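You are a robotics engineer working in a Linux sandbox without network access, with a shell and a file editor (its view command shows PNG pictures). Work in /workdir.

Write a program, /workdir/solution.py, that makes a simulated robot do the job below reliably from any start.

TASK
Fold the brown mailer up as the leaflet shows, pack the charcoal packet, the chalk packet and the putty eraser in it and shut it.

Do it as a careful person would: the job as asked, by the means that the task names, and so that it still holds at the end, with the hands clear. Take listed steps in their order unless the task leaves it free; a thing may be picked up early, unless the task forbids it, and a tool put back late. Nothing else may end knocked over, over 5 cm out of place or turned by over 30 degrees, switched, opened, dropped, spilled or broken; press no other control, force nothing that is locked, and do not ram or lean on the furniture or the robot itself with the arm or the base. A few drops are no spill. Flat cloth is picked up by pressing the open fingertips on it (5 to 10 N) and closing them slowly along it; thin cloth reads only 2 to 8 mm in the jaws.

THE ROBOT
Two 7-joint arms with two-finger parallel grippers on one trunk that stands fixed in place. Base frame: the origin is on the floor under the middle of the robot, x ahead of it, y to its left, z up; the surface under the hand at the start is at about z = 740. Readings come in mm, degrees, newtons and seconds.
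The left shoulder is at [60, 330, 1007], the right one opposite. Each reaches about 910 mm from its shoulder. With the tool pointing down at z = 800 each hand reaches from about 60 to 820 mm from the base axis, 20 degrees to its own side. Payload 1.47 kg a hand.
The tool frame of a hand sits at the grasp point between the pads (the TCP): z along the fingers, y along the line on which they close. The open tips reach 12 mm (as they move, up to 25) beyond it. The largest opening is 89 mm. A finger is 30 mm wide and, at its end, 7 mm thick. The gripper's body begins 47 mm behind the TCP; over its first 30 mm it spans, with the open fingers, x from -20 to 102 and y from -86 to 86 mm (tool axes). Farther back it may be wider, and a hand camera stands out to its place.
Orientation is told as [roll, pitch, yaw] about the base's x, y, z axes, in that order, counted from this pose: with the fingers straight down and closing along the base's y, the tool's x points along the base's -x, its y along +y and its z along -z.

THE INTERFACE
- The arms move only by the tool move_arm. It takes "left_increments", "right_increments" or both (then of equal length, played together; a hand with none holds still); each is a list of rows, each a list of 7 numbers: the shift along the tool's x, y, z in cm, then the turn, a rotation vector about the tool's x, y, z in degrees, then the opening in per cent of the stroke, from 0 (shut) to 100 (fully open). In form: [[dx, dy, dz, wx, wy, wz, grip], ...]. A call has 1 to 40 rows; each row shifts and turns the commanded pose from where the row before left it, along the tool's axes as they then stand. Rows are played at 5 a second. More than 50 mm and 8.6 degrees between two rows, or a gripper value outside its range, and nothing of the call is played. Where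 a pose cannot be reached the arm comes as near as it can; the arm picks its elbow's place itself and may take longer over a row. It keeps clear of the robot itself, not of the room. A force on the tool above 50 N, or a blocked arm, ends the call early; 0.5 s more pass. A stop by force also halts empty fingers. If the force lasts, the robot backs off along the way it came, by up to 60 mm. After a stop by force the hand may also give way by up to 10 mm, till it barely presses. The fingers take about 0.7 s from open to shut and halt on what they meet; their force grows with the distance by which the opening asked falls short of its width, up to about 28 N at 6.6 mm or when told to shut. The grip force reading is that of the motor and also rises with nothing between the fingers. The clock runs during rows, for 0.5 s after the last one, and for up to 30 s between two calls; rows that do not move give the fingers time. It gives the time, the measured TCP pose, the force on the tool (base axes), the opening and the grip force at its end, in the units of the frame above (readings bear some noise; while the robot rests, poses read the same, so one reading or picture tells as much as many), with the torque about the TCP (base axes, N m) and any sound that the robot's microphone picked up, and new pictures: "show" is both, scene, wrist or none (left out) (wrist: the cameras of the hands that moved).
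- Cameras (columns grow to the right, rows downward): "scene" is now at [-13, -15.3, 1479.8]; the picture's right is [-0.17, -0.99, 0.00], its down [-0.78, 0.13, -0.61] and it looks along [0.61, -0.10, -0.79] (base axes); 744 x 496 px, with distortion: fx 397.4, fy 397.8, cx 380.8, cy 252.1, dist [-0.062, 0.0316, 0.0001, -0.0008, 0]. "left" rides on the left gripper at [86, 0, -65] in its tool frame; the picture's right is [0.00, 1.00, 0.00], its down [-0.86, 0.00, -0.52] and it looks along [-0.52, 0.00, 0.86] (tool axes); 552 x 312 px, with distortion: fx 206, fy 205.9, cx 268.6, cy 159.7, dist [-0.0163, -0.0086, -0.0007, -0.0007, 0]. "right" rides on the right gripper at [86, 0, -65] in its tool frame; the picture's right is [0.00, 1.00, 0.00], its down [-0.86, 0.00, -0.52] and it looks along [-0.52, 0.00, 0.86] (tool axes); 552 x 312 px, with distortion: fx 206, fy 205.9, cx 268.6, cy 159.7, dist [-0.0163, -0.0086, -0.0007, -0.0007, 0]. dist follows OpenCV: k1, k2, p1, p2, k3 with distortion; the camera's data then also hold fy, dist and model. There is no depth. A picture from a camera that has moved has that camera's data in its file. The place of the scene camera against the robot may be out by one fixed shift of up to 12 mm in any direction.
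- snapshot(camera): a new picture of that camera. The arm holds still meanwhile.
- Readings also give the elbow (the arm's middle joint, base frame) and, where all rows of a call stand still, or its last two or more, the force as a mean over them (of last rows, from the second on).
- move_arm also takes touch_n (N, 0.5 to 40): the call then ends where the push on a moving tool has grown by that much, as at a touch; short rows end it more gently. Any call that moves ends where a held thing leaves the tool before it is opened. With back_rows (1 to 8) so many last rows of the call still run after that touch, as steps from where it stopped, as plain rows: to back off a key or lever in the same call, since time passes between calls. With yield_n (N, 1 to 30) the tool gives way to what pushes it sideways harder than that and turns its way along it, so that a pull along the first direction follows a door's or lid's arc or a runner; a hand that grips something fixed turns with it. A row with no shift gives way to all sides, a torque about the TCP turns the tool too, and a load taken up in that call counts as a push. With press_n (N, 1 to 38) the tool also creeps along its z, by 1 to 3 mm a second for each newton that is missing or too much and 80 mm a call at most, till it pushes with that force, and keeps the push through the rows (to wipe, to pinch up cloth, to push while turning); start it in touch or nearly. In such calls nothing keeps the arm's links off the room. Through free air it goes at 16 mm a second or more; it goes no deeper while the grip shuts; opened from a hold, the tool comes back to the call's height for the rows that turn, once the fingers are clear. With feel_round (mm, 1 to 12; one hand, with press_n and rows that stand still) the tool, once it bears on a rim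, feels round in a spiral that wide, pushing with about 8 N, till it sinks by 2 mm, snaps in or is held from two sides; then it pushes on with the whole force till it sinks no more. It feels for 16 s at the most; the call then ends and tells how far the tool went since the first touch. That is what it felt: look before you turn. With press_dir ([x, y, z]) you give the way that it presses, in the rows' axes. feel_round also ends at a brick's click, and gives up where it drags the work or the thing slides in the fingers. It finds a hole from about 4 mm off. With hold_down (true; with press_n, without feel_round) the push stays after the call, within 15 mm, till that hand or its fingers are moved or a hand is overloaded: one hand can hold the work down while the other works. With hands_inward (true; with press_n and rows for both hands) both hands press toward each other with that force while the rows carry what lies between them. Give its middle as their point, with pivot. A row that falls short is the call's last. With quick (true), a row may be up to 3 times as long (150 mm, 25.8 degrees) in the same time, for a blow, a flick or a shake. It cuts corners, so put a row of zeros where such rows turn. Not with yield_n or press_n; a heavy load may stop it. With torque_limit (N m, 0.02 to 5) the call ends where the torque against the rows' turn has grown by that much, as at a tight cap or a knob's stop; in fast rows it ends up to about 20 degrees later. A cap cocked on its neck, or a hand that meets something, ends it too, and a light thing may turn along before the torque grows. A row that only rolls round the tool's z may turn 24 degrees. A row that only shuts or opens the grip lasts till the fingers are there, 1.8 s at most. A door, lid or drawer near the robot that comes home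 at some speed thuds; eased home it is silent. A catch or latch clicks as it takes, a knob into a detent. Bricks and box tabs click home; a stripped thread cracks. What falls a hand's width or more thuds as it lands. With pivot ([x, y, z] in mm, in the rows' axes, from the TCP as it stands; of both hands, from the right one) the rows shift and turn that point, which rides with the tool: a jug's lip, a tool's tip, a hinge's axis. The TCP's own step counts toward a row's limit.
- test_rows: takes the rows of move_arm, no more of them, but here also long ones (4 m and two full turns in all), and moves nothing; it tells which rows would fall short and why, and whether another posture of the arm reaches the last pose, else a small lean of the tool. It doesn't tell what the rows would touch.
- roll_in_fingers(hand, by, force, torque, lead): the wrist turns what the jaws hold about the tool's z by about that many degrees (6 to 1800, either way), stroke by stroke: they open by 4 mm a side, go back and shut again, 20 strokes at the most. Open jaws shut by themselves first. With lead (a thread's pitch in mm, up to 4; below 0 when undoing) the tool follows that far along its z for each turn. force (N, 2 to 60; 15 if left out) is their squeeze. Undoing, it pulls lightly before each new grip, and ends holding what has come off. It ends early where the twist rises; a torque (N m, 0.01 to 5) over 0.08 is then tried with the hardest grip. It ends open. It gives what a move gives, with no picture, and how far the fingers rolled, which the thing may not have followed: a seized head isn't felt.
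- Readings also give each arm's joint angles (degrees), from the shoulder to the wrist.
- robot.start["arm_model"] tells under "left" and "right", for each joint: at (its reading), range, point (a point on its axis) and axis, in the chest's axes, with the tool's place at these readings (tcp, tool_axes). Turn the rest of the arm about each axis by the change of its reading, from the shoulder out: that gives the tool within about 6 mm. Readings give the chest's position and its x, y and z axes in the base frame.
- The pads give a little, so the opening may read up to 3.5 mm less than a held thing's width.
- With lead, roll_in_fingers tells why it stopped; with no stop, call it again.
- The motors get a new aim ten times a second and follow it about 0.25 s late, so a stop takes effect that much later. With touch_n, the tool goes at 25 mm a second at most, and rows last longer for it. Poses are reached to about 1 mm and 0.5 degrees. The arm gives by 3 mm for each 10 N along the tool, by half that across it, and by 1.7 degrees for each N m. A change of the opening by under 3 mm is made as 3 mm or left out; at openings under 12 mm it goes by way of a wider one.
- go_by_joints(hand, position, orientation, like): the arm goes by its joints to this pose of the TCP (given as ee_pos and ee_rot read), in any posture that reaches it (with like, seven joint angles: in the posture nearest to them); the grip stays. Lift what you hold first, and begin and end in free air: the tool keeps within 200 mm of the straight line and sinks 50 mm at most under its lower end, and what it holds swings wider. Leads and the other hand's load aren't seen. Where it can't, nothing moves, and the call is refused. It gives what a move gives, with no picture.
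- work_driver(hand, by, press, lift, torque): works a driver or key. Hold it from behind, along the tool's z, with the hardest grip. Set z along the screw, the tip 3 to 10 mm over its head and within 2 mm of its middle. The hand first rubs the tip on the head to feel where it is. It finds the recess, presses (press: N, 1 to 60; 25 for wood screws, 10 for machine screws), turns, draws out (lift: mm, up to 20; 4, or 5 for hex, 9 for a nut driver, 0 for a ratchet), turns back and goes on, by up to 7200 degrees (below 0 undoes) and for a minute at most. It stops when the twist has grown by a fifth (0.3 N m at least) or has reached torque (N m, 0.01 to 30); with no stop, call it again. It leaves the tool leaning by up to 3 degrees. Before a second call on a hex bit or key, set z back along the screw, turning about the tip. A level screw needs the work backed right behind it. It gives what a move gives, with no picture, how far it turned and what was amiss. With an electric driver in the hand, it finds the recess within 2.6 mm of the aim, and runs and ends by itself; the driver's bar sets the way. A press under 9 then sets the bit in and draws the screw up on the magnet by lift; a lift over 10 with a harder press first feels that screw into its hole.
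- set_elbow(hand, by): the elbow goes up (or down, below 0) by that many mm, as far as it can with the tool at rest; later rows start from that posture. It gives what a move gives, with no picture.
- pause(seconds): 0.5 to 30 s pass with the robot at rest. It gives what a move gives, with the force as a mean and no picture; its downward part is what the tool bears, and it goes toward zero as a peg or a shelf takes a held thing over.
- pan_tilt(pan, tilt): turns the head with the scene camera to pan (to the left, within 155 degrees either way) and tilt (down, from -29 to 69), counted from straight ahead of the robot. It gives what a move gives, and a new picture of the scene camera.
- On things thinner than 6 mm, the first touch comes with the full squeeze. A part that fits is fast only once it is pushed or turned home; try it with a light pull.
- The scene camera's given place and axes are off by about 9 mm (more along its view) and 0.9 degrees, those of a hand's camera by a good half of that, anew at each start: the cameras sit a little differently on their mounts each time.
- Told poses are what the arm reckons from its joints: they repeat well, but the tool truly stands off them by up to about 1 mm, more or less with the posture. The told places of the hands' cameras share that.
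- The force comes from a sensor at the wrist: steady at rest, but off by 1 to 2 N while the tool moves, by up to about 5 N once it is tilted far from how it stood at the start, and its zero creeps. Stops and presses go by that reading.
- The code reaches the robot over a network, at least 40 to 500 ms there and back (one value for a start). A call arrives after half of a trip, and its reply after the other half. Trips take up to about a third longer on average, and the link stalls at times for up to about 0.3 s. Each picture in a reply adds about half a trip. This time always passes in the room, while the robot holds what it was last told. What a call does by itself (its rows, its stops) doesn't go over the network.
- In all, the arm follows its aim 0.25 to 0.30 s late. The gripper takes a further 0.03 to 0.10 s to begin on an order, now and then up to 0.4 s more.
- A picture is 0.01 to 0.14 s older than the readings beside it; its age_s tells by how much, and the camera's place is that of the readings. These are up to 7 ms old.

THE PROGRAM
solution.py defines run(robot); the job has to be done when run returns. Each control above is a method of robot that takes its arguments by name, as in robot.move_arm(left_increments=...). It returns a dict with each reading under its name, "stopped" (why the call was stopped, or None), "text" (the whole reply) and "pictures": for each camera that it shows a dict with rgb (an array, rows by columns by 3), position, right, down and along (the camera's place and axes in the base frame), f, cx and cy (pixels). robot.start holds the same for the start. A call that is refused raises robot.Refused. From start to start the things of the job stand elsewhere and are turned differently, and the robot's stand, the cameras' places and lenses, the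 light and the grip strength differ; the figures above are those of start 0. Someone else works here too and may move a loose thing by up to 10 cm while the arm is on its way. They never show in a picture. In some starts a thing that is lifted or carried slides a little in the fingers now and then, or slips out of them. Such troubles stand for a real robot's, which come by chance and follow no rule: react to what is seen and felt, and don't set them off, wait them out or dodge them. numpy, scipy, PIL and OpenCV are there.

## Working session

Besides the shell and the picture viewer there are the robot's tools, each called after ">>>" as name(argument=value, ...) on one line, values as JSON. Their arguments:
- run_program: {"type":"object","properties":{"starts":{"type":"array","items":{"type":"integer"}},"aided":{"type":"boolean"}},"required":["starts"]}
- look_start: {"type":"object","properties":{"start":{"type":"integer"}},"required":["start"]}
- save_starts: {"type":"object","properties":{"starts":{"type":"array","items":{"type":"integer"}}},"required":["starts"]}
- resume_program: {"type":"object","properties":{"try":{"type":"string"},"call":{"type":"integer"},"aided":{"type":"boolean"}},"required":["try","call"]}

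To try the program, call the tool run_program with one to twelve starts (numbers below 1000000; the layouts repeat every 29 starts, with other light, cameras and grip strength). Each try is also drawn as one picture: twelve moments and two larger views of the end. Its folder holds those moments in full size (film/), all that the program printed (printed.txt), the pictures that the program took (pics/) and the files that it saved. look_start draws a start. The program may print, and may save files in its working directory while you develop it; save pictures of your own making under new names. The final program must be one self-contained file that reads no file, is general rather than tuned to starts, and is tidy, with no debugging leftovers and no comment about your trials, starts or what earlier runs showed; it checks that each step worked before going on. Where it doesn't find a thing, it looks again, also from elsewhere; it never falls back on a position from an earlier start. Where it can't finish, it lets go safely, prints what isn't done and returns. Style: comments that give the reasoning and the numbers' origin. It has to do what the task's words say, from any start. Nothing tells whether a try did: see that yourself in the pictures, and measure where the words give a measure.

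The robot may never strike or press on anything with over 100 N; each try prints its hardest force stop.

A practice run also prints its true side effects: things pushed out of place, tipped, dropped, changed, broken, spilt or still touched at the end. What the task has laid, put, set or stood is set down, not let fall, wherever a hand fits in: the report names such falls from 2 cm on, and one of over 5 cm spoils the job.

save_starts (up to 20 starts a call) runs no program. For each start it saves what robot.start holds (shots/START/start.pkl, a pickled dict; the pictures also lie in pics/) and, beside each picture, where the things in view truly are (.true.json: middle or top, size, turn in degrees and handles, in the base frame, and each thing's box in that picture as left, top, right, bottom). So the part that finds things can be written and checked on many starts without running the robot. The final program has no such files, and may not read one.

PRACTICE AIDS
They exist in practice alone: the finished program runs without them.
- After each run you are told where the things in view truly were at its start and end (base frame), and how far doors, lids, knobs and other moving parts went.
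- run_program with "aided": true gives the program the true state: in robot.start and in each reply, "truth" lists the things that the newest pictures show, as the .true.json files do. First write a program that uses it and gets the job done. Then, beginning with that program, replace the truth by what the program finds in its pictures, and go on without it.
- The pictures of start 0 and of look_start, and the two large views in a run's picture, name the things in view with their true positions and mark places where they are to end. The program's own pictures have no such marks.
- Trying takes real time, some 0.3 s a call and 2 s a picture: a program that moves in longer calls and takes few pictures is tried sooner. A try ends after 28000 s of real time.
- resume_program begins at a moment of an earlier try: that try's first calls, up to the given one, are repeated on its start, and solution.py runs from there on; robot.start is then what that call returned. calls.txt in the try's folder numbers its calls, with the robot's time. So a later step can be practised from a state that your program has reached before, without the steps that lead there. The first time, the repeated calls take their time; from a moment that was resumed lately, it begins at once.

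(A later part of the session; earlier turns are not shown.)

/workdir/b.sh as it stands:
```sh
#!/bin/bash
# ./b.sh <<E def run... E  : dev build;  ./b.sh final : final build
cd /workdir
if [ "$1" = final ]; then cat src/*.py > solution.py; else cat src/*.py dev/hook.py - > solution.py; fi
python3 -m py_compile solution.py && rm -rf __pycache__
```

```bash
cd /workdir && cat src/6_*
```

```text
# -------------------------------------------------------------------- packing
#
# Side by side, the goods would leave no room for the gripper's knuckles, which
# stand 45 mm out from each pad. So they are stacked in the middle, 48 mm high.

# size: along the pads, between the pads, height. colour: as View gives it.
# v, heading: where it goes in the box. The hand has to lean forward, off the upright
# lid: by a tilt against the good where the pads allow that, else by a roll with it.
Good = namedtuple('Good', 'name size colour v heading tilt roll')
GOODS = (Good('chalk packet', (85, 50, 16), (0.84, -0.12), 2, -90, 12, 0),
         Good('putty eraser', (38, 52, 16), (-0.15, 0.44), -9, -90, 12, 0),
         Good('charcoal packet', (135, 42, 16), (0.2, 0.09), -8, 180, 0, 7))
CHARCOAL = GOODS[2]
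BACKDROP = ((0, 0), (0.35, -0.15), (0.5, -0.4))  # table; card and board; the board's rails
BOARD = 9.  # how thick the board under the goods is
CORNERS = np.array([(x, y, z) for x in (-.5, .5) for y in (-.5, .5) for z in (-.5, .5)])

Block = namedtuple('Block', 'centre axes')
Region = namedtuple('Region', 'middle radius foot')  # where to search, and on what height
WITHIN_REACH = Region(SHOULDERS[RIGHT], 800, BOARD)  # of the right hand, pointing down


def corners_of(good, block):
    return block.centre + (CORNERS * good.size) @ block.axes.T


def inside_box(cell, block):
    return (np.abs(cell.mailer.from_base(block.centre)[:2]) < (88, 52)).all()


def by_the_box(cell, block):
    """Whether a wall or a wing stands where the hand (170 by 100 mm) would come down on it."""
    edges = (edge_points(cell.mailer, slice(None), EDGE_PLACE) - block.centre) @ block.axes
    return inside_box(cell, block) or (np.abs(edges[:, :2]) < (50, 85)).all(1).any()


def hull(view, points):
    return cv2.convexHull(view.project(points).astype(np.float32))[:, 0]


def likeness(cell, view, good):
    """From 1 where a pixel has this good's colour to -1 where it has another; 0 if it is hidden."""
    def distance(colour):
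        return np.hypot(view.red - colour[0], view.blue - colour[1])

    others = [*BACKDROP, *(other.colour for other in GOODS if other is not good)]
    margin = np.min([distance(colour) for colour in others], axis=0) - distance(good.colour)
    score = np.clip(margin / 0.1, -1, 1).astype(np.float32)
    if good is CHARCOAL:  # white has the same hue; the packet is darker than the table
        green = view.rgb[..., 1]
        score = np.minimum(score, np.clip((1.15 - green / np.median(green[view.table])) / 0.2, -1, 1))
    # Closed over the print; blur against the brighter board takes a pixel off the rim.
    score = cv2.erode(cv2.dilate(score, disc(4)), disc(3))
    position, axes = view.camera()
    hiding = [hull(view, part) for hand in cell.hands.values() for part in hand.dark_parts()
              if ((part - position) @ axes[:, 2]).min() > 20]
    score[cv2.dilate(fill(score.shape, hiding), disc(2)) > 0] = 0
    return score


def search_good(cell, view, good, region):
    """The place on the table at which a patch of the good's size and colour stands out most."""
    (middle, radius, foot), room, height = region, cell.room, good.size[2]
    near = np.linalg.norm(room.chart.points[..., :2] - middle[:2], axis=2) < radius
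    patch = Chart((0, 0, 0), np.full(2, 90), room.chart.pitch)
    evidence = sample(likeness(cell, view, good), view.project(room.chart.points + UP * (foot + height)))
    best, best_score = None, -np.inf
    for yaw in range(0, 180, 10):
        outline = corners_of(good, Block(0, rz(yaw)))[[0, 2, 6, 4]]
        inside = fill(patch.points.shape[:2], [patch.cells(outline)])
        ring = cv2.dilate(inside, disc(3)) - inside
        scores = cv2.filter2D(evidence, -1, inside / inside.sum() - ring / ring.sum())
        _, score, _, (column, row) = cv2.minMaxLoc(scores, (near & (room.from_edge > 0)).astype(np.uint8))
        if score > best_score:
            best, best_score = Block(room.chart.points[row, column] + UP * (foot + height / 2), rz(yaw)), score
    return best


def fit_good(cell, view, good, guess, free):
    """Move the guess till its silhouette holds most of the good's colour. free numbers
    what may change: 0 to 2 the shifts along its own axes, 3 to 5 the turns about them.
    Gives None unless the silhouette is mostly of that colour in the end, and what is round it is not."""
    score = likeness(cell, view, good)
    if by_the_box(cell, guess):  # the walls may hide a part of it
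        walls = [view.project(face) for face, name in zip(cell.mailer.faces()[::2], PANELS)
                 if name in ('front', ('outer', RIGHT), ('outer', LEFT))]
        score[(fill(score.shape, walls) > 0) & (score < 0)] = 0
    running = np.cumsum(score, 1)

    def moved(values):
        change = np.zeros(6)
        change[list(free)] = values
        change[2] = max(change[2], TABLE + good.size[2] / 2 - guess.centre[2])  # not through the table
        return Block(guess.centre + guess.axes @ change[:3],
                     guess.axes @ Rotation.from_rotvec(change[3:], degrees=True).as_matrix())

    def content(values, margin=0):
        """By Green's theorem, a sum over an area is that of the rows' running sums along its rim."""
        corners = hull(view, corners_of(good._replace(size=np.add(good.size, margin)), moved(values)))
        sides = np.roll(corners, -1, 0) - corners
        rim = corners[:, None] + sides[:, None] * np.linspace(0.01, 0.99, 50)[:, None] - (0.5, 0)
        rim[..., 0] = rim[..., 0].clip(0, running.shape[1] - 1)
        return sample(running, rim).mean(1) @ sides[:, 1]

    def improved(values):
        for spread in (8, 3):
            simplex = values + spread * np.vstack([np.zeros(len(free)), np.eye(len(free))])
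            values = minimize(lambda v: -content(v), values, method='Nelder-Mead',
                              options=dict(initial_simplex=simplex, xatol=0.1, fatol=np.inf)).x
        return values

    # The eraser is nearly square, so a guess at its heading may be a quarter turn out.
    values = max((improved(np.equal(free, 5) * quarter) for quarter in (0., 90.)), key=content)
    block = moved(values)
    area = cv2.contourArea(hull(view, corners_of(good, block)))
    near = np.linalg.norm(block.centre - guess.centre) < 60
    return block if near and content(values) > max(0.4 * area, content(values, (20, 20, 0))) else None


def see_good(cell, good, camera, region=WITHIN_REACH):
    """Where the good lies, or None. Only a hand's camera is near enough to tell its height, by its size."""
    view = cell.view(camera)
    return fit_good(cell, view, good, search_good(cell, view, good, region),
                    (0, 1, 5) if camera == 'scene' else (0, 1, 2, 5))


def peek(cell, good):
    """The head cannot see the floor of the box, so the left hand looks straight down into it."""
    hand = cell.hands[LEFT]
    way = [hand.pose(tip, lean(0, 20, 180), 50) for tip in ((170, -55, 200), (0, -32, 140))]
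    hand.prepare(*way)
    hand.go(*way)
    block = see_good(cell, good, 'left', Region(cell.mailer.origin, 180, stack_under(good)))
    hand.withdraw((170, -25, 60))
    return block


def find_good(cell, good, with_head):
    """Look for it from the head, then in the box, then with the right hand elsewhere over the table."""
    def from_the_head():
        return see_good(cell, good, 'scene') if with_head else None

    block = from_the_head()
    if not block or by_the_box(cell, block):
        block = peek(cell, good) or block
    for spot in ((300, -520), (520, -280), (350, -100)):
        if not block:
            cell.hands[RIGHT].swing(Pose(np.array([*spot, TABLE + 330]), TOOL_DOWN, WIDE))
            block = from_the_head() or see_good(cell, good, 'right')
    if not block:
        raise Trouble('it is not to be seen')
    return block


def straddle(good, block, height, slack=0.):
    """The pose in which the fingers stand round the block, slack mm wider than it,
    with their lowest corner this high over its foot."""
    axes, opening = block.axes @ lean(0, good.tilt, 0), good.size[1] + slack
    tip = block.centre + UP * (height - good.size[2] / 2 + 12 * np.sin(np.radians(good.tilt)))
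    return Pose(tip - axes[:, 2] * tip_reach(opening), axes, opening)


def turned_like(block, other):
    """A block looks the same after half a turn: give it the heading nearer to the other's."""
    return block if block.axes[:, 0] @ other.axes[:, 0] > 0 else Block(block.centre, block.axes @ rz(180))


def stack_under(good):
    return CARD + sum(other.size[2] for other in GOODS[:GOODS.index(good)])


def berth(cell, good):
    """The good in its place on the stack."""
    return Block(cell.mailer.to_base((0, good.v, stack_under(good) + good.size[2] / 2)),
                 rz(cell.mailer.yaw + good.heading))


def aloft(cell, good, u=0., w=95.):
    """The good carried with its foot at the height w, 7 mm further from the lid than it ends."""
    return Block(cell.mailer.to_base((u, good.v - 7, w + good.size[2] / 2)),
                 rz(cell.mailer.yaw) @ rx(good.roll) @ rz(good.heading))


def lies_right(cell, good, block, leeway=0):
    """Under the next good's middle, and clear of where the wings and the tuck come down.
    With a leeway of 4, any place in the box will do: they may yet push it aside."""
    u, v, _ = cell.mailer.from_base(corners_of(good, block)).T
    return (inside_box(cell, block)
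            and np.linalg.norm((block.centre - berth(cell, good).centre)[:2]) < 14 + 22 * leeway
            and np.abs(u).max() < 74 + leeway ** 2 and v.min() > -45 - leeway ** 2 / 2)


def rise(hand):
    """Straight up, till the fingers are above the box's rim."""
    return hand.shifted((0, 0, max(100 - hand.tip()[2], 0)))


def leave_box(hand):
    hand.withdraw((0, -30, 50), (max(200 - hand.tip()[0], 0), -30, 70))  # before the wing


def nudge(cell, good, block, goal):
    """Where the fingers cannot get round a good, they move it toward the goal (u, v) shut."""
    hand, holder = cell.hands[RIGHT], cell.hands[LEFT]
    u, v, _ = cell.mailer.from_base(block.centre)
    end = cell.mailer.from_base(corners_of(good, block))[:, 0].max()
    on_rim = inside_box(cell, block) and end > 95
    on_floor = inside_box(cell, block) and not on_rim

    def at(u, v, w, hand=hand):
        """The hand leans off the nearest wall and off the lid."""
        tilt = -u / 4 if on_floor and hand is not holder else 30
        return hand.pose((u, v, w), ry(tilt) @ rx(12) @ down(-90), 0, (7, 0, 0))

    spot = (end + 30 if on_rim else u, min(v, 6) if on_floor else v)
    way = [hand.shifted((max(200 - u, 0), -30, 20), at(*spot, 140)), at(*spot, 140), at(*spot, 82)]
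    hand.prepare(*way, at(*spot, 10), at(*goal, 10))
    hand.go(*way)
    if on_rim:  # pushed by its upper end, it slides in
        hand.go(at(65, v, 82), step=5)
    else:  # pressed on its top, it follows the fingers
        hand.go(at(*spot, 10), step=3, touch_n=3)
        if on_floor:  # and so would the box, unless its left wall is held down
            on_wall = [at(*tip, holder) for tip in ((170, -40, 170), (88, -15, 105), (88, -15, 78))]
            holder.prepare(*on_wall)
            hold(holder, on_wall, 12)
        hand.go(at(goal[0], goal[1] + spot[1] - v, hand.tip()[2]), step=4,
                press_n=5, press_dir=(-UP @ hand.aim.axes).tolist())
    hand.go(rise(hand), step=15, exact=False)
    if on_floor:
        holder.release()
        leave_box(holder)
    leave_box(hand)


def pick_up(cell, good, block, slack):
    """Gives where the good lay."""
    hand = cell.hands[RIGHT]

    def path(block):
        return [straddle(good, block, 110, 20), straddle(good, block, 0),
                straddle(good, aloft(cell, good), 0), straddle(good, berth(cell, good), 0)]

    block = min((block, Block(block.centre, block.axes @ rz(180))), key=lambda option: hand.effort(path(option)))
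    hand.prepare(*path(block))
    # It may be moved while the hand comes, so it is looked at again from each height.
    for height, limit in ((170, 120), (110, 120), (45, 12)):
        hand.go(straddle(good, block, height, 20))
        seen = see_good(cell, good, 'right')
        if not seen or np.linalg.norm((seen.centre - block.centre)[:2]) > limit or by_the_box(cell, seen):
            raise Trouble('it has moved')
        block = turned_like(seen, block)
    hand.go(straddle(good, block, 30, slack), step=10)
    hand.go(straddle(good, block, -10, slack), step=4, touch_n=4)
    if hand.measured().position[2] > straddle(good, block, 9, slack).position[2]:
        raise Trouble('the fingers do not get down beside it')
    hand.go(hand.shifted((0, 0, 1.5 + 0.15 * slack)))  # closing lengthens the fingers
    # 3 mm under its width the pads hold it firmly (6 to 20 N), and do not crush it.
    if not -2 < hand.grip(good.size[1] - 3) - good.size[1] < 4:
        raise Trouble('it is not between the fingers')
    return block


def holding_at(good, block, height=0.):
    return straddle(good, block, height + 2, -3)


def set_down(cell, good, origin):
    """Carry the good from its origin into the box, and lower it till it touches."""
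    hand = cell.hands[RIGHT]
    # It stays low until it has to pass over the wall.
    hand.go(holding_at(good, origin, 28), holding_at(good, aloft(cell, good, 230, 37)), step=25, holding=True)
    look(cell)
    for _ in range(3):
        hand.go(rise(hand), holding_at(good, aloft(cell, good)), step=25, holding=True)
        # It may have slid or swung between the pads.
        held = fit_good(cell, cell.view('right'), good, aloft(cell, good), (0, 1, 2, 4))
        if not held:
            raise Trouble('it is not in the hand')
        hangs = hand.tip()[2] - cell.mailer.from_base(corners_of(good, held))[:, 2].min()
        hand.go(hand.shifted((0, good.v, 98) - cell.mailer.from_base(held.centre)), step=8, holding=True)
        hand.go(hand.shifted((0, 0, stack_under(good) - 110)), step=4, touch_n=4, holding=True)
        if hand.tip()[2] - hangs < stack_under(good) + 16:  # any higher, it has met a wall's rim
            return
    raise Trouble('it does not go into the box')


def put_back(cell, good, origin):
    """Set a good that is still held down where it lay."""
    hand = cell.hands[RIGHT]
    hand.go(rise(hand), holding_at(good, aloft(cell, good, 230)), holding_at(good, origin, 40),
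            step=25, exact=False)
    hand.go(holding_at(good, origin, -10), step=4, touch_n=4, exact=False)


def carry_in(cell, good, block, slack):
    """Tells whether the good is seen in its place afterwards."""
    hand = cell.hands[RIGHT]
    origin = pick_up(cell, good, block, slack)
    try:
        set_down(cell, good, origin)
    except Trouble:
        hand.sync()
        if hand.reading('grip_width') > good.size[1] - 2:
            put_back(cell, good, origin)
        raise
    hand.grip(good.size[1] + 6)
    hand.go(rise(hand), step=15, exact=False)
    block = fit_good(cell, cell.view('right'), good, berth(cell, good), (0, 1, 5))
    leave_box(hand)
    return block and lies_right(cell, good, block)


def pack_good(cell, good):
    leeway = 0
    for attempt in range(9):
        look(cell)
        block = find_good(cell, good, with_head=attempt % 3 < 2)
        if lies_right(cell, good, block, leeway):
            return
        try:
            if inside_box(cell, block):
                leeway += 1
                nudge(cell, good, block, (0, good.v))
            elif by_the_box(cell, block):
                nudge(cell, good, block, (215, -20))  # the side flap lay there, so it is free
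            elif attempt in (3, 6):  # a neighbour may leave no room for a finger, on either side
                aside = block.centre + 20 * (-1) ** attempt * block.axes[:, 1]
                nudge(cell, good, block, cell.mailer.from_base(aside)[:2])
            elif carry_in(cell, good, block, slack=(9, 9, 5)[attempt % 3]):
                return
        except Trouble as trouble:
            print(f'The {good.name}: {trouble}. Trying again.')
            cell.let_go()
    raise Trouble('it is not in its place in the box')
```

```bash
cd /workdir && cat src/7_* src/8_* dev/hook.py
```

```text
# ------------------------------------------------------------------- shutting

# Where a hand holds a side wall clear of the wing above it: v, w and forward lean.
UNDER_WING = (-16, 56, 25)


def inspect(cell, name, angles):
    """Gauge a crease of the lid, which the scene camera sees only against the box
    itself. So the right hand looks across the box, from above its right end."""
    hand = cell.hands[RIGHT]
    lookout = hand.pose((150, 0, 290), down(0), WIDE)
    hand.prepare(lookout)
    hand.go(lookout)
    gauge(cell, name, angles, None if name == 'lid' else UPRIGHT_LID)
    hand.withdraw()
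    return cell.mailer.angles[name]


def fold_tuck(cell):
    """Pinch the tuck from the side and roll the wrist with it about its crease."""
    hand, holder = cell.hands[LEFT], cell.hands[RIGHT]
    start = cell.mailer.angles.get('tuck', 0)

    def at(angle, opening=0., back=0.):
        lid = cell.mailer.angles['lid'] + 2 * (angle > start)  # it follows the tuck a little
        angles = {**cell.mailer.angles, 'lid': lid, 'tuck': angle}
        axes = rx(angle + lid) @ ry(78) @ down(0)
        return hand.pose(on(angles, 'tuck', 56, 266, CARD / 2) - axes[:, 2] * back, axes, opening)

    pinch_side_wall(cell, holder, *UNDER_WING)
    hand.prepare(at(start, 40, 90), *map(at, np.linspace(start, 132, 4)))
    hand.go(at(start, 40, 90))
    hand.go(at(start, 40), step=15)
    if not 1 < hand.grip(0) < 6:
        raise Trouble('the fingers have missed the tuck')
    hand.go(*map(at, np.linspace(start, 132, 23)[1:]), step=8)
    cell.wait(20)
    hand.go(*map(at, range(126, 77, -6)), step=8)
    hand.grip(24)
    hand.withdraw((80, 0, 15))
    leave_wall(holder)
    if inspect(cell, 'tuck', (80, 60, 45, 30, 15, 0)) < 80:
        raise Trouble('the tuck does not stay folded')


def fold_wing(cell, side):
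    """The shut fingers push the wing round from behind. It has to rest a little past
    square, to pass inside the side wall; the lid gives way under the push."""
    hand, holder = cell.hands[side], cell.hands[-side]

    def at(angle, along=40., off=1.):
        lid = cell.mailer.angles['lid'] + np.interp(angle, (0, 20, 90, 160), (0, 6, 0, -7))
        tip = on({**cell.mailer.angles, ('wing', 1): angle, 'lid': lid}, ('wing', 1), 82 + along, 160, -off)
        azimuth = np.interp(angle, (0, 160), (12, -45))
        corner = (np.interp(angle, (20, 70), (0, 11)), -np.interp(angle, (90, 150), (5, 2)), 0)
        return hand.pose(tip, lean(azimuth, 50, azimuth + 180), 0, corner)

    def outside():
        return hand.shifted((0, 0, 40), at(0, 110, 26))

    pinch_side_wall(cell, holder, *UNDER_WING)
    hand.prepare(outside(), at(0), at(80), at(154))
    hand.go(outside(), at(0, 40, 21), step=20)
    hand.go(*map(at, range(0, 155, 7)), step=8)
    cell.wait(10)
    hand.go(*map(at, range(140, 79, -12)), at(80, off=70), step=12)
    hand.withdraw((60, 0, 60))
    leave_wall(holder)
    if inspect(cell, ('wing', side), (94, 74, 50, 25, 0)) < 94:
        raise Trouble(f'the {hand.name} wing does not stay folded')


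def lower_lid(cell, hand):
    """One open hand rides on the lid and the tuck like a saddle. It keeps the tuck
    bent in while it brings the lid down, so that the tuck passes inside the front wall."""
    def saddle(lid, tuck, along):
        tilt = np.interp(lid, (0, 15, 30, 60), (0, 10, 18, 28))
        angles = {**cell.mailer.angles, 'lid': lid, 'tuck': tuck}
        front = on(angles, 'tuck', 0, 224 + along)
        rot, shift = panel_frames(angles)['lid']
        across = rx(tilt)[:, 1]
        opening = (shift - front) @ rot[:, 2] / (across @ rot[:, 2])
        return hand.pose(front + across * opening / 2, rx(tilt) @ down(0), opening)

    def rear_finger(lid, opening, tilt, off=0.):
        tip = on({**cell.mailer.angles, 'lid': lid}, 'lid', 0, 199.5, -off)
        return hand.pose(tip, rx(tilt) @ down(0), opening, (0, -opening / 2, 0))

    def over(shift, opening):
        return hand.shifted(shift, saddle(start, 78, 46))._replace(opening=opening)

    start = cell.mailer.angles['lid']
    hand.prepare(over((120, 0, 110), 70), over((0, 0, 60), 70), saddle(52, 116, 42), rear_finger(88, 88, 12))
    hand.go(over((120, 0, 110), 70))
    look(cell)
    hand.go(over((0, 0, 110), 70), over((0, 0, 60), 70), over((0, 6, 12), 62), saddle(start, 90, 46), step=15)
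    # With the lid at 52 degrees the tuck's tip passes the rim; at 116 it is well inside.
    hand.go(*(saddle(lid, 116, 48 - lid / 6.5) for lid in np.linspace(start, 52, 5)), saddle(60, 114, 34), step=4)
    hand.go(*(rear_finger(*place) for place in ((64, 75, 26), (72, 85, 20), (80, 88, 15), (88, 88, 12))), step=3)
    hand.go(rear_finger(88, 88, 12, 60), step=8)
    hand.withdraw((0, 0, 40))
    cell.mailer.angles['tuck'] = 112  # inside the box, however far the lid is down


def shut_lid(cell):
    hand = cell.hands[LEFT]
    stages = (90, 80, 70, 60, 45, 30, 15, 0)

    def fingertip(w):
        return hand.pose((0, -33, w), rx(12) @ down(0))

    if cell.mailer.angles['lid'] < 60:
        lower_lid(cell, hand)
        if inspect(cell, 'lid', stages) < 60:
            raise Trouble('the tuck has not gone in')
    # The lid springs back unless it is pressed a little below the rim, which is at w = 76.
    hand.prepare(fingertip(160), fingertip(70))
    hand.go(fingertip(160))
    look(cell)
    hand.go(fingertip(160), fingertip(120), step=10)
    hand.go(fingertip(70), step=3, touch_n=8)
    pressed_to = hand.tip()[2]
    hand.withdraw((0, 0, 70))
    if inspect(cell, 'lid', stages) < 90 or pressed_to > 79:
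        raise Trouble('the lid does not stay shut')


# -------------------------------------------------------------------- the job

# Each step begins and ends with both hands free, and may be done a second time.
STEPS = (('laying the blank square', survey),
         ('the front wall', fold_front_wall),
         ('the back wall', fold_back_wall),
         ('making room', make_room),
         ('the left ears', fold_left_ears),
         ('the right end', fold_right_end),
         ('the left end', fold_left_end),
         *((f'packing the {good.name}', partial(pack_good, good=good)) for good in GOODS),
         ('the tuck', fold_tuck),
         ('the left wing', partial(fold_wing, side=LEFT)),
         ('the right wing', partial(fold_wing, side=RIGHT)),
         ('shutting the lid', shut_lid))


def accomplish(cell, what, step):
    for _ in range(3):
        try:
            step(cell)
            return True
        except Trouble as trouble:
            print(f'Trouble with {what}: {trouble}.')
            if cell.room:  # before that, no hand has come near anything
                cell.let_go()
    return False


def run(robot):
    cell = Cell(robot)
    for number, (what, step) in enumerate(STEPS):
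        if not accomplish(cell, what, step):
            print(f'Not done: {", ".join(what for what, _ in STEPS[number:])}.')
            return
    print('The mailer is folded, packed and shut.')

# ======================================================= DEV ONLY (not in the final file)
import pickle,time,traceback
np.set_printoptions(precision=1,suppress=True,linewidth=220)
say=print
def print(*a):
    with open('log.txt','a') as f: say(*a,file=f)
    if DEV.get('loud') or 'TROUBLE' in str(a) or 'again' in str(a) or 'Trouble' in str(a): say(*a)
PIV={'back wall':(0,51.5),'front wall':(0,-51.5),'left outer wall':(-93.2,0),'right outer wall':(93.2,0)}
KEY={'back wall':'back','front wall':'front','lid':'lid','tuck flap':'tuck'}
for _n,_s in(('right',1),('left',-1)):
    for _a,_b in(('outer wall','outer'),('wall top','top'),('inner wall','inner'),('back ear','back ear'),('front ear','front ear'),('lid wing','wing')): KEY[f'{_n} {_a}']=(_b,_s)
def short(k): return k[0].upper() if isinstance(k,str) else 'RL'[k[1]<0]+''.join(w[0] for w in k[0].split())
DEV=dict(n=0,T={},quiet=False,t0=time.time())
def truth_mailer():
    T=DEV['T']
    if 'brown mailer' not in T: return None
    m=T['brown mailer']; ang={KEY[k]:T[k]['now'] for k in KEY if k in T}
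    P=[(p,T[k]['pivot'][:2]) for k,p in PIV.items() if k in T]+[((0,0),m['centre'][:2])]
    A,B=np.array([p[0] for p in P],float),np.array([p[1] for p in P],float); a=A-A.mean(0); b=B-B.mean(0)
    yaw=np.degrees(np.arctan2((a[:,0]*b[:,1]-a[:,1]*b[:,0]).sum(),(a*b).sum())) if len(A)>2 else m['yaw']
    return Mailer([*(B.mean(0)-rz(yaw)[:2,:2]@A.mean(0)),740.],yaw,ang)
def angs(A): return ' '.join(f'{short(k)}{v:.0f}' for k,v in A.items() if abs(v)>=1.5)
def log(cell,tag,*hands):
    t=truth_mailer()
    print(f"[{DEV['n']}] {tag}",*[f'{h.name[0]}{h.tip()}F{h.force()}' for h in hands],(angs(t.angles)+f" d{cell.mailer.from_base(t.origin)[:2]} {wrap(t.yaw-cell.mailer.yaw):.1f}") if t and cell.mailer else '')
class Spy:
    def __init__(s,r): s.r=r; s.start=r.start; s.Refused=r.Refused
    def __getattr__(s,k):
        def f(**a):
            DEV['n']+=1
            try: rep=getattr(s.r,k)(**a)
            except s.r.Refused as e: print('   refused',k,str(e)[:150]); raise
            if 'truth' in rep and rep.get('pictures') and 'scene' in rep['pictures']: DEV['T']={t['name'].replace('brown mailer ',''):t for t in rep['truth']}
            for l in rep['text'].split('\n'):
                if not l.startswith(('time:','left_','right_','chest','head pan','left joints allow','right joints allow','stops so far','taken')) and 'as was asked' not in l and not (k=='test_rows' and OKTEXT in l): print(f"   >{DEV['n']}",k[:4],l[:230])
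            return rep
        return f
OKTEXT='every row is in reach'
_look=look
def look(cell,*a,**k):
    try: fit=_look(cell,*a,**k)
    except Trouble: log(cell,'LOOK FAILED'); raise
    t=truth_mailer(); bad=' '.join(f'{short(n)}~{cell.mailer.angles[n]:.0f}' for n in fit.sigma if n not in('x','y','yaw') and t and abs(cell.mailer.angles[n]-t.angles.get(n,0))>3)
    if not DEV['quiet']: log(cell,f'look n{fit.count} s{fit.spread:.2f} {bad} |')
    return fit
def save(cell,tag):
    pickle.dump(dict(n=DEV['n'],errors=cell.errors,mailer=(cell.mailer.origin,cell.mailer.yaw,cell.mailer.angles),room=cell.room and {k:(vars(v) if k=='chart' else v) for k,v in vars(cell.room).items()},aims={s:tuple(h.aim) for s,h in cell.hands.items()}),open(f'state_{tag}.pkl','wb'))
    print(f"== {tag} done at call {DEV['n']} t={cell.reply['time']:.0f}s real={time.time()-DEV['t0']:.0f}s")
def load(robot,path):
    if 'arm_model' not in robot.start: robot.start['arm_model']=pickle.load(open('/workdir/shots/27/start.pkl','rb'))['arm_model']
    cell=Cell(Spy(robot)); d=pickle.load(open(f'/workdir/runs/{path}.pkl','rb')); DEV['n']=d['n']
    cell.errors=d['errors']; cell.mailer=Mailer(*d['mailer']); cell.room=Room.__new__(Room); vars(cell.room).update(d['room']); c=Chart.__new__(Chart); vars(c).update(d['room']['chart']); cell.room.chart=c
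    for s,h in cell.hands.items(): h.aim=Pose(*d['aims'][s])
    return cell
def traced(name,*sides):
    f=globals()[name]
    def g(cell,*a,**k):
        r=f(cell,*a,**k); cell.view('scene'); DEV['n']+=0; log(cell,name,*cell.hands.values()); return r
    globals()[name]=g
def steps(cell,*names):
    table=dict(zip(ALL,STEPS))
    for n in names:
        what,step=table[n]
        def wrapped(cell):
            try: step(cell)
            except Trouble as e:
                cell.view('scene'); log(cell,f'TROUBLE {e} @ '+' < '.join(f'{f.name}:{f.lineno}' for f in traceback.extract_tb(e.__traceback__)[:0:-1]),*cell.hands.values()); raise
        if not accomplish(cell,what,wrapped): say('GAVE UP',n); return
        save(cell,n)
    say('ALL DONE')
_wait=Cell.wait
def wait(cell,s):
    _wait(cell,s)
    if not DEV['quiet']: cell.view('scene'); log(cell,'held',*cell.hands.values())
Cell.wait=wait
def good_err(good,b):
    t=DEV['T'].get(good.name)
    if b is None: return 'None'
    yaw=np.degrees(np.arctan2(b.axes[1,0],b.axes[0,0]))-(90 if good.size[0]<good.size[1] else 0)
    if not t: return f'{b.centre} {yaw:.0f}'
    return f"err{b.centre-t['centre']} {wrap(yaw-t['yaw'],180):.1f} pitch{np.degrees(np.arcsin(b.axes[2,0])):.1f}/{t['tilt']}"
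_fit_good=fit_good
def fit_good(cell,view,good,guess,free):
    b=_fit_good(cell,view,good,guess,free)
    if not DEV['quiet']:
        if DEV.get('aided'): cell.view('scene')
        print(f"[{DEV['n']}] fit {good.name[:5]} {free} {good_err(good,b)}", b and cell.mailer.from_base(b.centre))
    return b
_gauge=gauge
def gauge(cell,name,angles,creases=None):
    views=[]; _v=cell.view; cell.view=lambda c:(views.append(_v(c)),views[-1])[1]
    try: a=_gauge(cell,name,angles,creases)
    finally: del cell.view
    ev=[v.card*cell.room.is_bare(v.ground(TABLE))-v.table for v in views]
    S=np.array([[(v.silhouette(Mailer(cell.mailer.origin,cell.mailer.yaw,{**cell.mailer.angles,name:x}))*e).sum() for v,e in zip(views,ev)] for x in angles]); S-=S[0]
    log(cell,f'gauge {short(name)}={a} '+' '.join(f'{x}:'+'/'.join(f'{y:.0f}' for y in r) for x,r in list(zip(angles,S))[1:4])+' |'); return a
_grip=Hand.grip
def grip(self,o):
    w=_grip(self,o)
    if w>o+1 or self.reading('grip_force')>2: print(f"[{DEV['n']}] grip {self.name[0]} {o:.0f} -> {w:.1f} {float(self.reading('grip_force')):.0f}N")
    return w
Hand.grip=grip
ALL=('survey','front','back','room','ears','right','left','chalk','eraser','charcoal','tuck','lwing','rwing','lid')
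_swing=Hand.swing
def swing(self,pose,path=()):
    a=np.radians(self.reading('joint angles')); _swing(self,pose,path); b=np.radians(self.reading('joint angles'))
    if not self.cell.room: return
    m=self.cell.mailer; P=edge_points(m,slice(None),EDGE_PLACE); best=1e9
    for t in np.linspace(0,1,30):
        p,R,J,_=self.chain.forward(a+t*(b-a)); pts=np.array([(0,45,12),(0,-45,12),(0,0,24),(100,0,-70),(0,80,-55),(0,-80,-55),(-55,0,-90)])@R.T+p
        if p[2]<min(self.chain.forward(a)[0][2],self.chain.forward(b)[0][2])-55: return
        best=min(best,np.linalg.norm(pts[:,None]-P,axis=2).min(),np.linalg.norm(J[3:,None]-P,axis=2).min()-50)
    if best<70: print(f"[{DEV['n']}] swing {self.name[0]} clearance {best:.0f} dq{np.degrees(b-a)}")
Hand.swing=swing
_look2=look
def look(cell,*a,**k):
    m=cell.mailer.copy(); fit=_look2(cell,*a,**k); d=m.from_base(cell.mailer.origin)[:2]; y=wrap(cell.mailer.yaw-m.yaw)
    if np.hypot(*d)>5 or abs(y)>2.5: print(f'      MOVED {d} {y:.1f}')
    return fit
def dropper(cell,good,u):
    "pick the good up and let it fall in passing at this u"
    hand=cell.hands[RIGHT]; look(cell); o=pick_up(cell,good,find_good(cell,good,True),9)
    try:
        hand.go(holding_at(good,o,28),holding_at(good,aloft(cell,good,230,37)),step=25,holding=True)
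        hand.go(holding_at(good,aloft(cell,good,230)),holding_at(good,aloft(cell,good,u)),step=25,holding=True)
        hand.grip(good.size[1]+8)
    except Trouble as e: print('real slip',e)
    hand.sync(); hand.go(rise(hand)); leave_box(hand); goods(cell,f'dropped {good.name} at {u}')
def goods(cell,tag):
    cell.view('scene'); cell.view('right'); m=truth_mailer() or cell.mailer
    say(f"[{DEV['n']}]",tag,*[f"{g.name[:5]}{m.from_base(t['centre'])} y{wrap(t['yaw']-m.yaw,180):.0f} t{t['tilt']}" for g in GOODS for t in [DEV['T'].get(g.name)] if t],'box',cell.mailer.from_base(m.origin)[:2])
_drag=nudge
def nudge(cell,good,block,goal):
    say('drag from',cell.mailer.from_base(block.centre),'to',goal); _drag(cell,good,block,goal); h=cell.hands[RIGHT]; goods(cell,f'dragged tip{h.tip()} F{h.force()}')
```

```bash
cd /workdir && ./b.sh final && nproc && awk 'length>115{print FILENAME": "FNR": "length}' solution.py
```

```text
2
solution.py: 525: 118
solution.py: 599: 116
solution.py: 994: 117
```

>>> run_program(starts=[33,34,37,41])

```text
start 33: the program ran to its end; ended at 212 s after 118 calls; force stops 0; side effects: none; picture: runs/082_start33/film.png
truly, at the start (base frame, mm): brown mailer middle [362.0, 103.0, 741.0], turned -87.0 degrees; charcoal packet middle [517.0, -376.0, 757.0], turned -154.0 degrees; brown mailer inside top [366.0, 104.0, 743.0], turned -87.0 degrees; chalk packet middle [484.0, -296.0, 757.0], turned -158.0 degrees; putty eraser middle [453.0, -220.0, 757.0], turned -161.0 degrees; brown mailer back wall middle [450.0, 109.0, 741.0], turned to -0.0 degrees (shut 90.0, open 0.0); brown mailer lid middle [536.0, 114.0, 741.0], turned to -0.0 degrees (shut 90.0, open 0.0); brown mailer right back ear middle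 [455.0, -4.0, 741.0], turned to 0.0 degrees (shut 90.0, open 0.0); brown mailer left back ear middle [441.0, 221.0, 741.0], turned to 0.0 degrees (shut 90.0, open 0.0); brown mailer right lid wing middle [541.0, 5.0, 741.0], turned to 0.0 degrees (shut 90.0, open 0.0); brown mailer left lid wing middle [528.0, 222.0, 741.0], turned to 0.0 degrees (shut 90.0, open 0.0); brown mailer right outer wall middle [369.0, -26.0, 741.0], turned to -0.0 degrees (shut 90.0, open 0.0); brown mailer left outer wall middle [354.0, 233.0, 741.0], turned to -0.0 degrees (shut 90.0, open 0.0); brown mailer tuck flap middle [618.0, 119.0, 741.0], turned to -0.0 degrees (shut 90.0, open 0.0); brown mailer front wall middle [274.0, 98.0, 741.0], turned to -0.0 degrees (shut 90.0, open 0.0); brown mailer right wall top middle [372.0, -66.0, 741.0], turned to 0.0 degrees (shut 90.0, open 0.0)
truly, at the end (base frame, mm): brown mailer middle [350.0, 114.0, 756.0], turned -85.0 degrees; charcoal packet middle [517.0, -376.0, 757.0], turned -154.0 degrees; brown mailer inside top [355.0, 115.0, 756.0], turned -85.0 degrees; chalk packet middle [484.0, -296.0, 757.0], turned -158.0 degrees; putty eraser middle [453.0, -220.0, 757.0], turned -161.0 degrees; brown mailer right front ear middle [315.0, -2.0, 804.0], turned to -0.0 degrees (shut 90.0, open 0.0); brown mailer left inner wall middle [331.0, 322.0, 756.0], turned to -0.0 degrees (shut 90.0, open 0.0); brown mailer right inner wall middle [370.0, -93.0, 756.0], turned to -0.0 degrees (shut 90.0, open 0.0); brown mailer left front ear middle [293.0, 222.0, 804.0], turned to -0.0 degrees (shut 90.0, open 0.0); brown mailer right wall top middle [366.0, -55.0, 756.0], turned to 0.0 degrees (shut 90.0, open 0.0); brown mailer left wall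 top middle [334.0, 283.0, 756.0], turned to 0.0 degrees (shut 90.0, open 0.0); brown mailer right outer wall middle [363.0, -15.0, 756.0], turned to 0.0 degrees (shut 90.0, open 0.0); brown mailer left outer wall middle [338.0, 244.0, 756.0], turned to -0.0 degrees (shut 90.0, open 0.0); brown mailer left back ear middle [424.0, 235.0, 742.0], turned to 0.0 degrees (shut 90.0, open 0.0); goods board middle [486.0, -300.0, 750.0], turned -157.0 degrees; brown mailer right back ear middle [445.0, 10.0, 742.0], turned to 0.1 degrees (shut 90.0, open 0.0)
truly, parts that move: brown mailer back wall turns from 90 (shut) to 0 (open) degrees: -0 at the start, -0 to 16.6 on the way, 15.4 at the end; brown mailer lid turns from 90 (shut) to 0 (open) degrees: -0 at the start, -0.3 to 0.1 on the way, -0.1 at the end; brown mailer right back ear turns from 90 (shut) to 0 (open) degrees: 0 at the start, 0 to 0.1 on the way, 0.1 at the end; brown mailer left back ear turns from 90 (shut) to 0 (open) degrees: 0 at the start, 0 to 0.1 on the way, 0 at the end; brown mailer right lid wing turns from 90 (shut) to 0 (open) degrees: 0 at the start, 0 to 0.1 on the way, 0.1 at the end; brown mailer left lid wing turns from 90 (shut) to 0 (open) degrees: 0 at the start, 0 to 0.1 on the way, 0.1 at the end; brown mailer right outer wall turns from 90 (shut) to 0 (open) degrees: -0 at the start, -0 to 3.3 on the way, 0 at the end; brown mailer left outer wall turns from 90 (shut) to 0 (open) degrees: -0 at the start, -0 to 3.2 on the way, -0 at the end
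Trouble with the back wall: the left arm finds no posture for its next stroke.
Trouble with the back wall: the left arm finds no posture for its next stroke.
Trouble with the back wall: the left arm finds no posture for its next stroke.
Not done: the back wall, making room, the left ears, the right end, the left end, packing the chalk packet, packing the putty eraser, packing the charcoal packet, the tuck, the left wing, the right wing, shutting the lid.

start 34: the program ran to its end; ended at 1199 s after 559 calls; force stops 0; side effects: none; picture: runs/082_start34/film.png
truly, at the start (base frame, mm): brown mailer middle [346.0, 113.0, 741.0], turned -64.0 degrees; charcoal packet middle [468.0, -338.0, 757.0], turned -164.0 degrees; brown mailer inside top [350.0, 115.0, 743.0], turned -64.0 degrees; chalk packet middle [450.0, -254.0, 757.0], turned -168.0 degrees; putty eraser middle [432.0, -174.0, 757.0], turned -171.0 degrees; brown mailer back wall middle [425.0, 152.0, 741.0], turned to -0.0 degrees (shut 90.0, open 0.0); goods board middle [451.0, -258.0, 750.0], turned -168.0 degrees; brown mailer right back ear middle [474.0, 50.0, 741.0], turned to 0.0 degrees (shut 90.0, open 0.0); brown mailer lid middle [503.0, 190.0, 741.0], turned to -0.0 degrees (shut 90.0, open 0.0); brown mailer right lid wing middle [550.0, 92.0, 741.0], turned to 0.0 degrees (shut 90.0, open 0.0); brown mailer right outer wall middle [404.0, -3.0, 741.0], turned to -0.0 degrees (shut 90.0, open 0.0); brown mailer left back ear middle [374.0, 253.0, 741.0], turned to 0.0 degrees (shut 90.0, open 0.0); brown mailer left lid wing middle [454.0, 288.0, 741.0], turned to 0.0 degrees (shut 90.0, open 0.0); brown mailer right wall top middle [421.0, -39.0, 741.0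], turned to 0.0 degrees (shut 90.0, open 0.0); brown mailer tuck flap middle [577.0, 227.0, 741.0], turned to -0.0 degrees (shut 90.0, open 0.0); brown mailer front wall middle [267.0, 75.0, 741.0], turned to -0.0 degrees (shut 90.0, open 0.0)
truly, at the end (base frame, mm): brown mailer right wall top middle [426.0, 53.0, 815.0], turned to 84.2 degrees (shut 90.0, open 0.0); brown mailer left wall top middle [430.0, 233.0, 814.0], turned to 91.6 degrees (shut 90.0, open 0.0); brown mailer right outer wall middle [426.0, 49.0, 778.0], turned to 89.7 degrees (shut 90.0, open 0.0); brown mailer right lid wing middle [429.0, 63.0, 786.0], turned to 94.3 degrees (shut 90.0, open 0.0); brown mailer left outer wall middle [430.0, 236.0, 778.0], turned to 89.6 degrees (shut 90.0, open 0.0); brown mailer left inner wall middle [430.0, 229.0, 779.0], turned to 87.8 degrees (shut 90.0, open 0.0); goods board middle [451.0, -258.0, 750.0], turned -168.0 degrees; brown mailer lid middle [428.0, 143.0, 812.0], turned to 91.4 degrees (shut 90.0, open 0.0); brown mailer front wall middle [376.0, 144.0, 778.0], turned to 89.3 degrees (shut 90.0, open 0.0); brown mailer back wall middle [479.0, 142.0, 778.0], turned to 91.0 degrees (shut 90.0, open 0.0)
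truly, parts that move: brown mailer back wall turns from 90 (shut) to 0 (open) degrees: -0 at the start, -0 to 125.5 on the way, 91 at the end; brown mailer right back ear turns from 90 (shut) to 0 (open) degrees: 0 at the start, -3.7 to 136.7 on the way, 89.5 at the end; brown mailer lid turns from 90 (shut) to 0 (open) degrees: -0 at the start, -2.8 to 91.5 on the way, 91.4 at the end; brown mailer right lid wing turns from 90 (shut) to 0 (open) degrees: 0 at the start, 0 to 157.9 on the way, 94.3 at the end; brown mailer right outer wall turns from 90 (shut) to 0 (open) degrees: -0 at the start, -0 to 90.3 on the way, 89.7 at the end; brown mailer left back ear turns from 90 (shut) to 0 (open) degrees: 0 at the start, -1.4 to 137.4 on the way, 89.5 at the end; brown mailer left lid wing turns from 90 (shut) to 0 (open) degrees: 0 at the start, -6.9 to 158 on the way, 94.3 at the end; brown mailer right wall top turns from 90 (shut) to 0 (open) degrees: 0 at the start, -0.3 to 96 on the way, 84.2 at the end
Trouble with the back wall: a pose was out of reach.
Trouble with the back wall: a pose was out of reach.
The mailer is folded, packed and shut.

start 37: the program ran to its end; ended at 1024 s after 518 calls; force stops 0; side effects: none; picture: runs/082_start37/film.png
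truly, at the start (base frame, mm): brown mailer middle [349.0, 205.0, 741.0], turned -59.0 degrees; charcoal packet middle [345.0, -186.0, 757.0], turned 77.0 degrees; brown mailer inside top [352.0, 207.0, 743.0], turned -59.0 degrees; chalk packet middle [427.0, -211.0, 757.0], turned 73.0 degrees; putty eraser middle [505.0, -235.0, 757.0], turned 70.0 degrees; goods board middle [423.0, -210.0, 750.0], turned 73.0 degrees; brown mailer back wall middle [425.0, 250.0, 741.0], turned to -0.0 degrees (shut 90.0, open 0.0); brown mailer right back ear middle [481.0, 152.0, 741.0], turned to 0.0 degrees (shut 90.0, open 0.0); brown mailer right outer wall middle [415.0, 93.0, 741.0], turned to -0.0 degrees (shut 90.0, open 0.0); brown mailer lid middle [499.0, 294.0, 741.0], turned to -0.0 degrees (shut 90.0, open 0.0); brown mailer right lid wing middle [553.0, 200.0, 741.0], turned to 0.0 degrees (shut 90.0, open 0.0); brown mailer right wall top middle [435.0, 59.0, 741.0], turned to 0.0 degrees (shut 90.0, open 0.0); brown mailer front wall middle [273.0, 160.0, 741.0], turned to 0.0 degrees (shut 90.0, open 0.0); brown mailer right front ear middle [332.0, 64.0, 741.0], turned to -0.0 degrees (shut 90.0, open 0.0); brown mailer left back ear middle [366.0, 346.0, 741.0], turned to 0.0 degrees (shut 90.0, open 0.0); brown mailer right inner wall middle [455.0, 25.0, 741.0], turned to 0.0 degrees (shut 90.0, open 0.0)
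truly, at the end (base frame, mm): brown mailer middle [429.0, 155.0, 741.0], turned -88.0 degrees; brown mailer right wall top middle [431.0, 65.0, 815.0], turned to 83.4 degrees (shut 90.0, open 0.0); brown mailer left wall top middle [426.0, 245.0, 814.0], turned to 92.8 degrees (shut 90.0, open 0.0); brown mailer right outer wall middle [431.0, 62.0, 778.0], turned to 89.7 degrees (shut 90.0, open 0.0); goods board middle [423.0, -210.0, 750.0], turned 73.0 degrees; brown mailer left outer wall middle [426.0, 249.0, 778.0], turned to 89.6 degrees (shut 90.0, open 0.0); brown mailer left inner wall middle [426.0, 241.0, 779.0], turned to 86.6 degrees (shut 90.0, open 0.0); brown mailer lid middle [429.0, 155.0, 812.0], turned to 91.4 degrees (shut 90.0, open 0.0); brown mailer front wall middle [377.0, 154.0, 778.0], turned to 89.3 degrees (shut 90.0, open 0.0); brown mailer back wall middle [479.0, 157.0, 778.0], turned to 91.0 degrees (shut 90.0, open 0.0)
truly, parts that move: brown mailer back wall turns from 90 (shut) to 0 (open) degrees: -0 at the start, -0 to 91.1 on the way, 91 at the end; brown mailer right back ear turns from 90 (shut) to 0 (open) degrees: 0 at the start, -4.8 to 140 on the way, 89.5 at the end; brown mailer right outer wall turns from 90 (shut) to 0 (open) degrees: -0 at the start, -0 to 90.3 on the way, 89.7 at the end; brown mailer lid turns from 90 (shut) to 0 (open) degrees: -0 at the start, -2.5 to 91.5 on the way, 91.4 at the end; brown mailer right lid wing turns from 90 (shut) to 0 (open) degrees: 0 at the start, 0 to 159.4 on the way, 95.1 at the end; brown mailer right wall top turns from 90 (shut) to 0 (open) degrees: 0 at the start, -0.3 to 96.6 on the way, 83.4 at the end; brown mailer front wall turns from 90 (shut) to 0 (open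) degrees: 0 at the start, 0 to 133.6 on the way, 89.3 at the end; brown mailer right front ear turns from 90 (shut) to 0 (open) degrees: -0 at the start, -0 to 137.1 on the way, 89.5 at the end
The chalk packet: it has slipped out of the fingers. Trying again.
The mailer is folded, packed and shut.

start 41: the program ran to its end; ended at 1004 s after 496 calls; force stops 0; side effects: none; picture: runs/082_start41/film.png
truly, at the start (base frame, mm): brown mailer middle [378.0, 192.0, 741.0], turned -107.0 degrees; charcoal packet middle [419.0, -176.0, 757.0], turned 7.0 degrees; brown mailer inside top [381.0, 190.0, 743.0], turned -107.0 degrees; chalk packet middle [424.0, -261.0, 757.0], turned 3.0 degrees; putty eraser middle [429.0, -343.0, 757.0], turned 0.0 degrees; goods board middle [424.0, -257.0, 750.0], turned 3.0 degrees; brown mailer back wall middle [462.0, 166.0, 741.0], turned to -0.0 degrees (shut 90.0, open 0.0); brown mailer right back ear middle [427.0, 59.0, 741.0], turned to 0.0 degrees (shut 90.0, open 0.0); brown mailer lid middle [544.0, 141.0, 741.0], turned to -0.0 degrees (shut 90.0, open 0.0); brown mailer right outer wall middle [340.0, 67.0, 741.0], turned to -0.0 degrees (shut 90.0, open 0.0); brown mailer right lid wing middle [512.0, 37.0, 741.0], turned to 0.0 degrees (shut 90.0, open 0.0); brown mailer left back ear middle [493.0, 274.0, 741.0], turned to 0.0 degrees (shut 90.0, open 0.0); brown mailer right wall top middle [328.0, 29.0, 741.0], turned to 0.0 degrees (shut 90.0, open 0.0); brown mailer front wall middle [294.0, 217.0, 741.0], turned to 0.0 degrees (shut 90.0, open 0.0); brown mailer left lid wing middle [575.0, 245.0, 741.0], turned to 0.0 degrees (shut 90.0, open 0.0); brown mailer left outer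 wall middle [415.0, 316.0, 741.0], turned to -0.0 degrees (shut 90.0, open 0.0)
truly, at the end (base frame, mm): brown mailer middle [429.0, 136.0, 741.0], turned -93.0 degrees; brown mailer right wall top middle [425.0, 46.0, 815.0], turned to 85.7 degrees (shut 90.0, open 0.0); brown mailer left wall top middle [433.0, 226.0, 815.0], turned to 88.3 degrees (shut 90.0, open 0.0); brown mailer right outer wall middle [424.0, 43.0, 778.0], turned to 89.6 degrees (shut 90.0, open 0.0); brown mailer left outer wall middle [433.0, 229.0, 778.0], turned to 89.6 degrees (shut 90.0, open 0.0); goods board middle [424.0, -257.0, 750.0], turned 3.0 degrees; brown mailer left inner wall middle [433.0, 222.0, 779.0], turned to 91.1 degrees (shut 90.0, open 0.0); brown mailer lid middle [429.0, 136.0, 812.0], turned to 91.4 degrees (shut 90.0, open 0.0); brown mailer front wall middle [377.0, 138.0, 778.0], turned to 89.3 degrees (shut 90.0, open 0.0); brown mailer back wall middle [480.0, 134.0, 778.0], turned to 91.0 degrees (shut 90.0, open 0.0)
truly, parts that move: brown mailer back wall turns from 90 (shut) to 0 (open) degrees: -0 at the start, -0 to 91.1 on the way, 91 at the end; brown mailer right back ear turns from 90 (shut) to 0 (open) degrees: 0 at the start, -4.7 to 142.4 on the way, 89.5 at the end; brown mailer lid turns from 90 (shut) to 0 (open) degrees: -0 at the start, -2.8 to 91.5 on the way, 91.4 at the end; brown mailer right outer wall turns from 90 (shut) to 0 (open) degrees: -0 at the start, -0 to 90.3 on the way, 89.6 at the end; brown mailer right lid wing turns from 90 (shut) to 0 (open) degrees: 0 at the start, 0 to 164.7 on the way, 98.4 at the end; brown mailer left back ear turns from 90 (shut) to 0 (open) degrees: 0 at the start, -1.2 to 137.6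 on the way, 89.5 at the end; brown mailer right wall top turns from 90 (shut) to 0 (open) degrees: 0 at the start, -0.3 to 98.6 on the way, 85.7 at the end; brown mailer front wall turns from 90 (shut) to 0 (open) degrees: 0 at the start, 0 to 134.4 on the way, 89.3 at the end
The mailer is folded, packed and shut.
```

```bash
cd /workdir; ls runs/082_start33; sed -n 85,118p runs/082_start33/calls.txt | cut -c1-200; cat dev/load.py
```

```text
calls.txt
film
film.png
pics
printed.txt
solution.py
85 173.2 s move_arm
86 175.1 s move_arm
87 177.5 s move_arm
88 180.2 s move_arm
89 183.7 s go_by_joints
90 183.8 s test_rows
91 190.1 s go_by_joints
92 190.2 s test_rows
93 192.1 s go_by_joints
94 192.2 s test_rows
95 193.2 s go_by_joints
96 193.4 s test_rows
97 194.2 s move_arm
98 195.1 s move_arm
99 196.1 s go_by_joints
100 196.2 s test_rows
101 198.5 s go_by_joints
102 198.6 s test_rows
103 200.5 s go_by_joints
104 200.6 s test_rows
105 201.7 s go_by_joints
106 201.8 s test_rows
107 202.6 s move_arm
108 203.5 s move_arm
109 204.5 s go_by_joints
110 204.6 s test_rows
111 206.9 s go_by_joints
112 207.0 s test_rows
113 208.9 s go_by_joints
114 209.0 s test_rows
115 210.1 s go_by_joints
116 210.2 s test_rows
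117 211.0 s move_arm
118 211.9 s move_arm
import glob,pickle,json,numpy as np
np.set_printoptions(precision=1,suppress=True,linewidth=200)
for f in sorted(glob.glob('/workdir/src/*.py')): exec(compile(open(f).read(),f,'exec'))
def shot(s):
    T={}
    for c in ['scene','left','right']:
        for t in json.load(open(f'/workdir/shots/{s}/pics/000_{c}.true.json'))['things']: T[t['name']]=t
    return pickle.load(open(f'/workdir/shots/{s}/start.pkl','rb')),T
def pic(path):
    d=json.load(open(path.replace('.png','.json'))); d={k:(np.array(v) if isinstance(v,list) else v) for k,v in d.items()}; d['rgb']=cv2.imread(path)[...,::-1]; return d
import os
def state(run,tag):
    d=pickle.load(open(f'/workdir/runs/{run}/state_{tag}.pkl','rb')); return d['errors'],Mailer(*d['mailer'])
def pics(run): return sorted((f for f in os.listdir(f'/workdir/runs/{run}/pics') if f.endswith('.png')),key=lambda f:int(f.split('_')[0]))
def vw(run,f,errors): return View(pic(f'/workdir/runs/{run}/pics/{f}'),errors[f.split('_')[1][:-4]])
def overlay(view,m,size=(552,368),zoom=True):
    im=np.ascontiguousarray(view.picture['rgb'][...,::-1]); k=3; im=cv2.resize(im,None,fx=k,fy=k,interpolation=cv2.INTER_CUBIC)
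    for f in m.faces()[::2]: cv2.polylines(im,[np.round((view.project(f)+.5)*k).astype(np.int32)],True,(0,255,255),1,cv2.LINE_AA)
    if zoom and im.shape[1]>2000:
        c=view.project([m.to_base((0,0,70))])[0]*k; im=cv2.getRectSubPix(im,(900,600),(float(c[0]),float(c[1])))
    return cv2.resize(im,size,interpolation=cv2.INTER_AREA)
def fake(run,tag):
    d=pickle.load(open(f'/workdir/runs/{run}/state_{tag}.pkl','rb'))
    class C: pass
    cell=C(); cell.errors=d['errors']; cell.mailer=Mailer(*d['mailer']); cell.room=Room.__new__(Room); vars(cell.room).update(d['room']); c=Chart.__new__(Chart); vars(c).update(d['room']['chart']); cell.room.chart=c
    return cell
```

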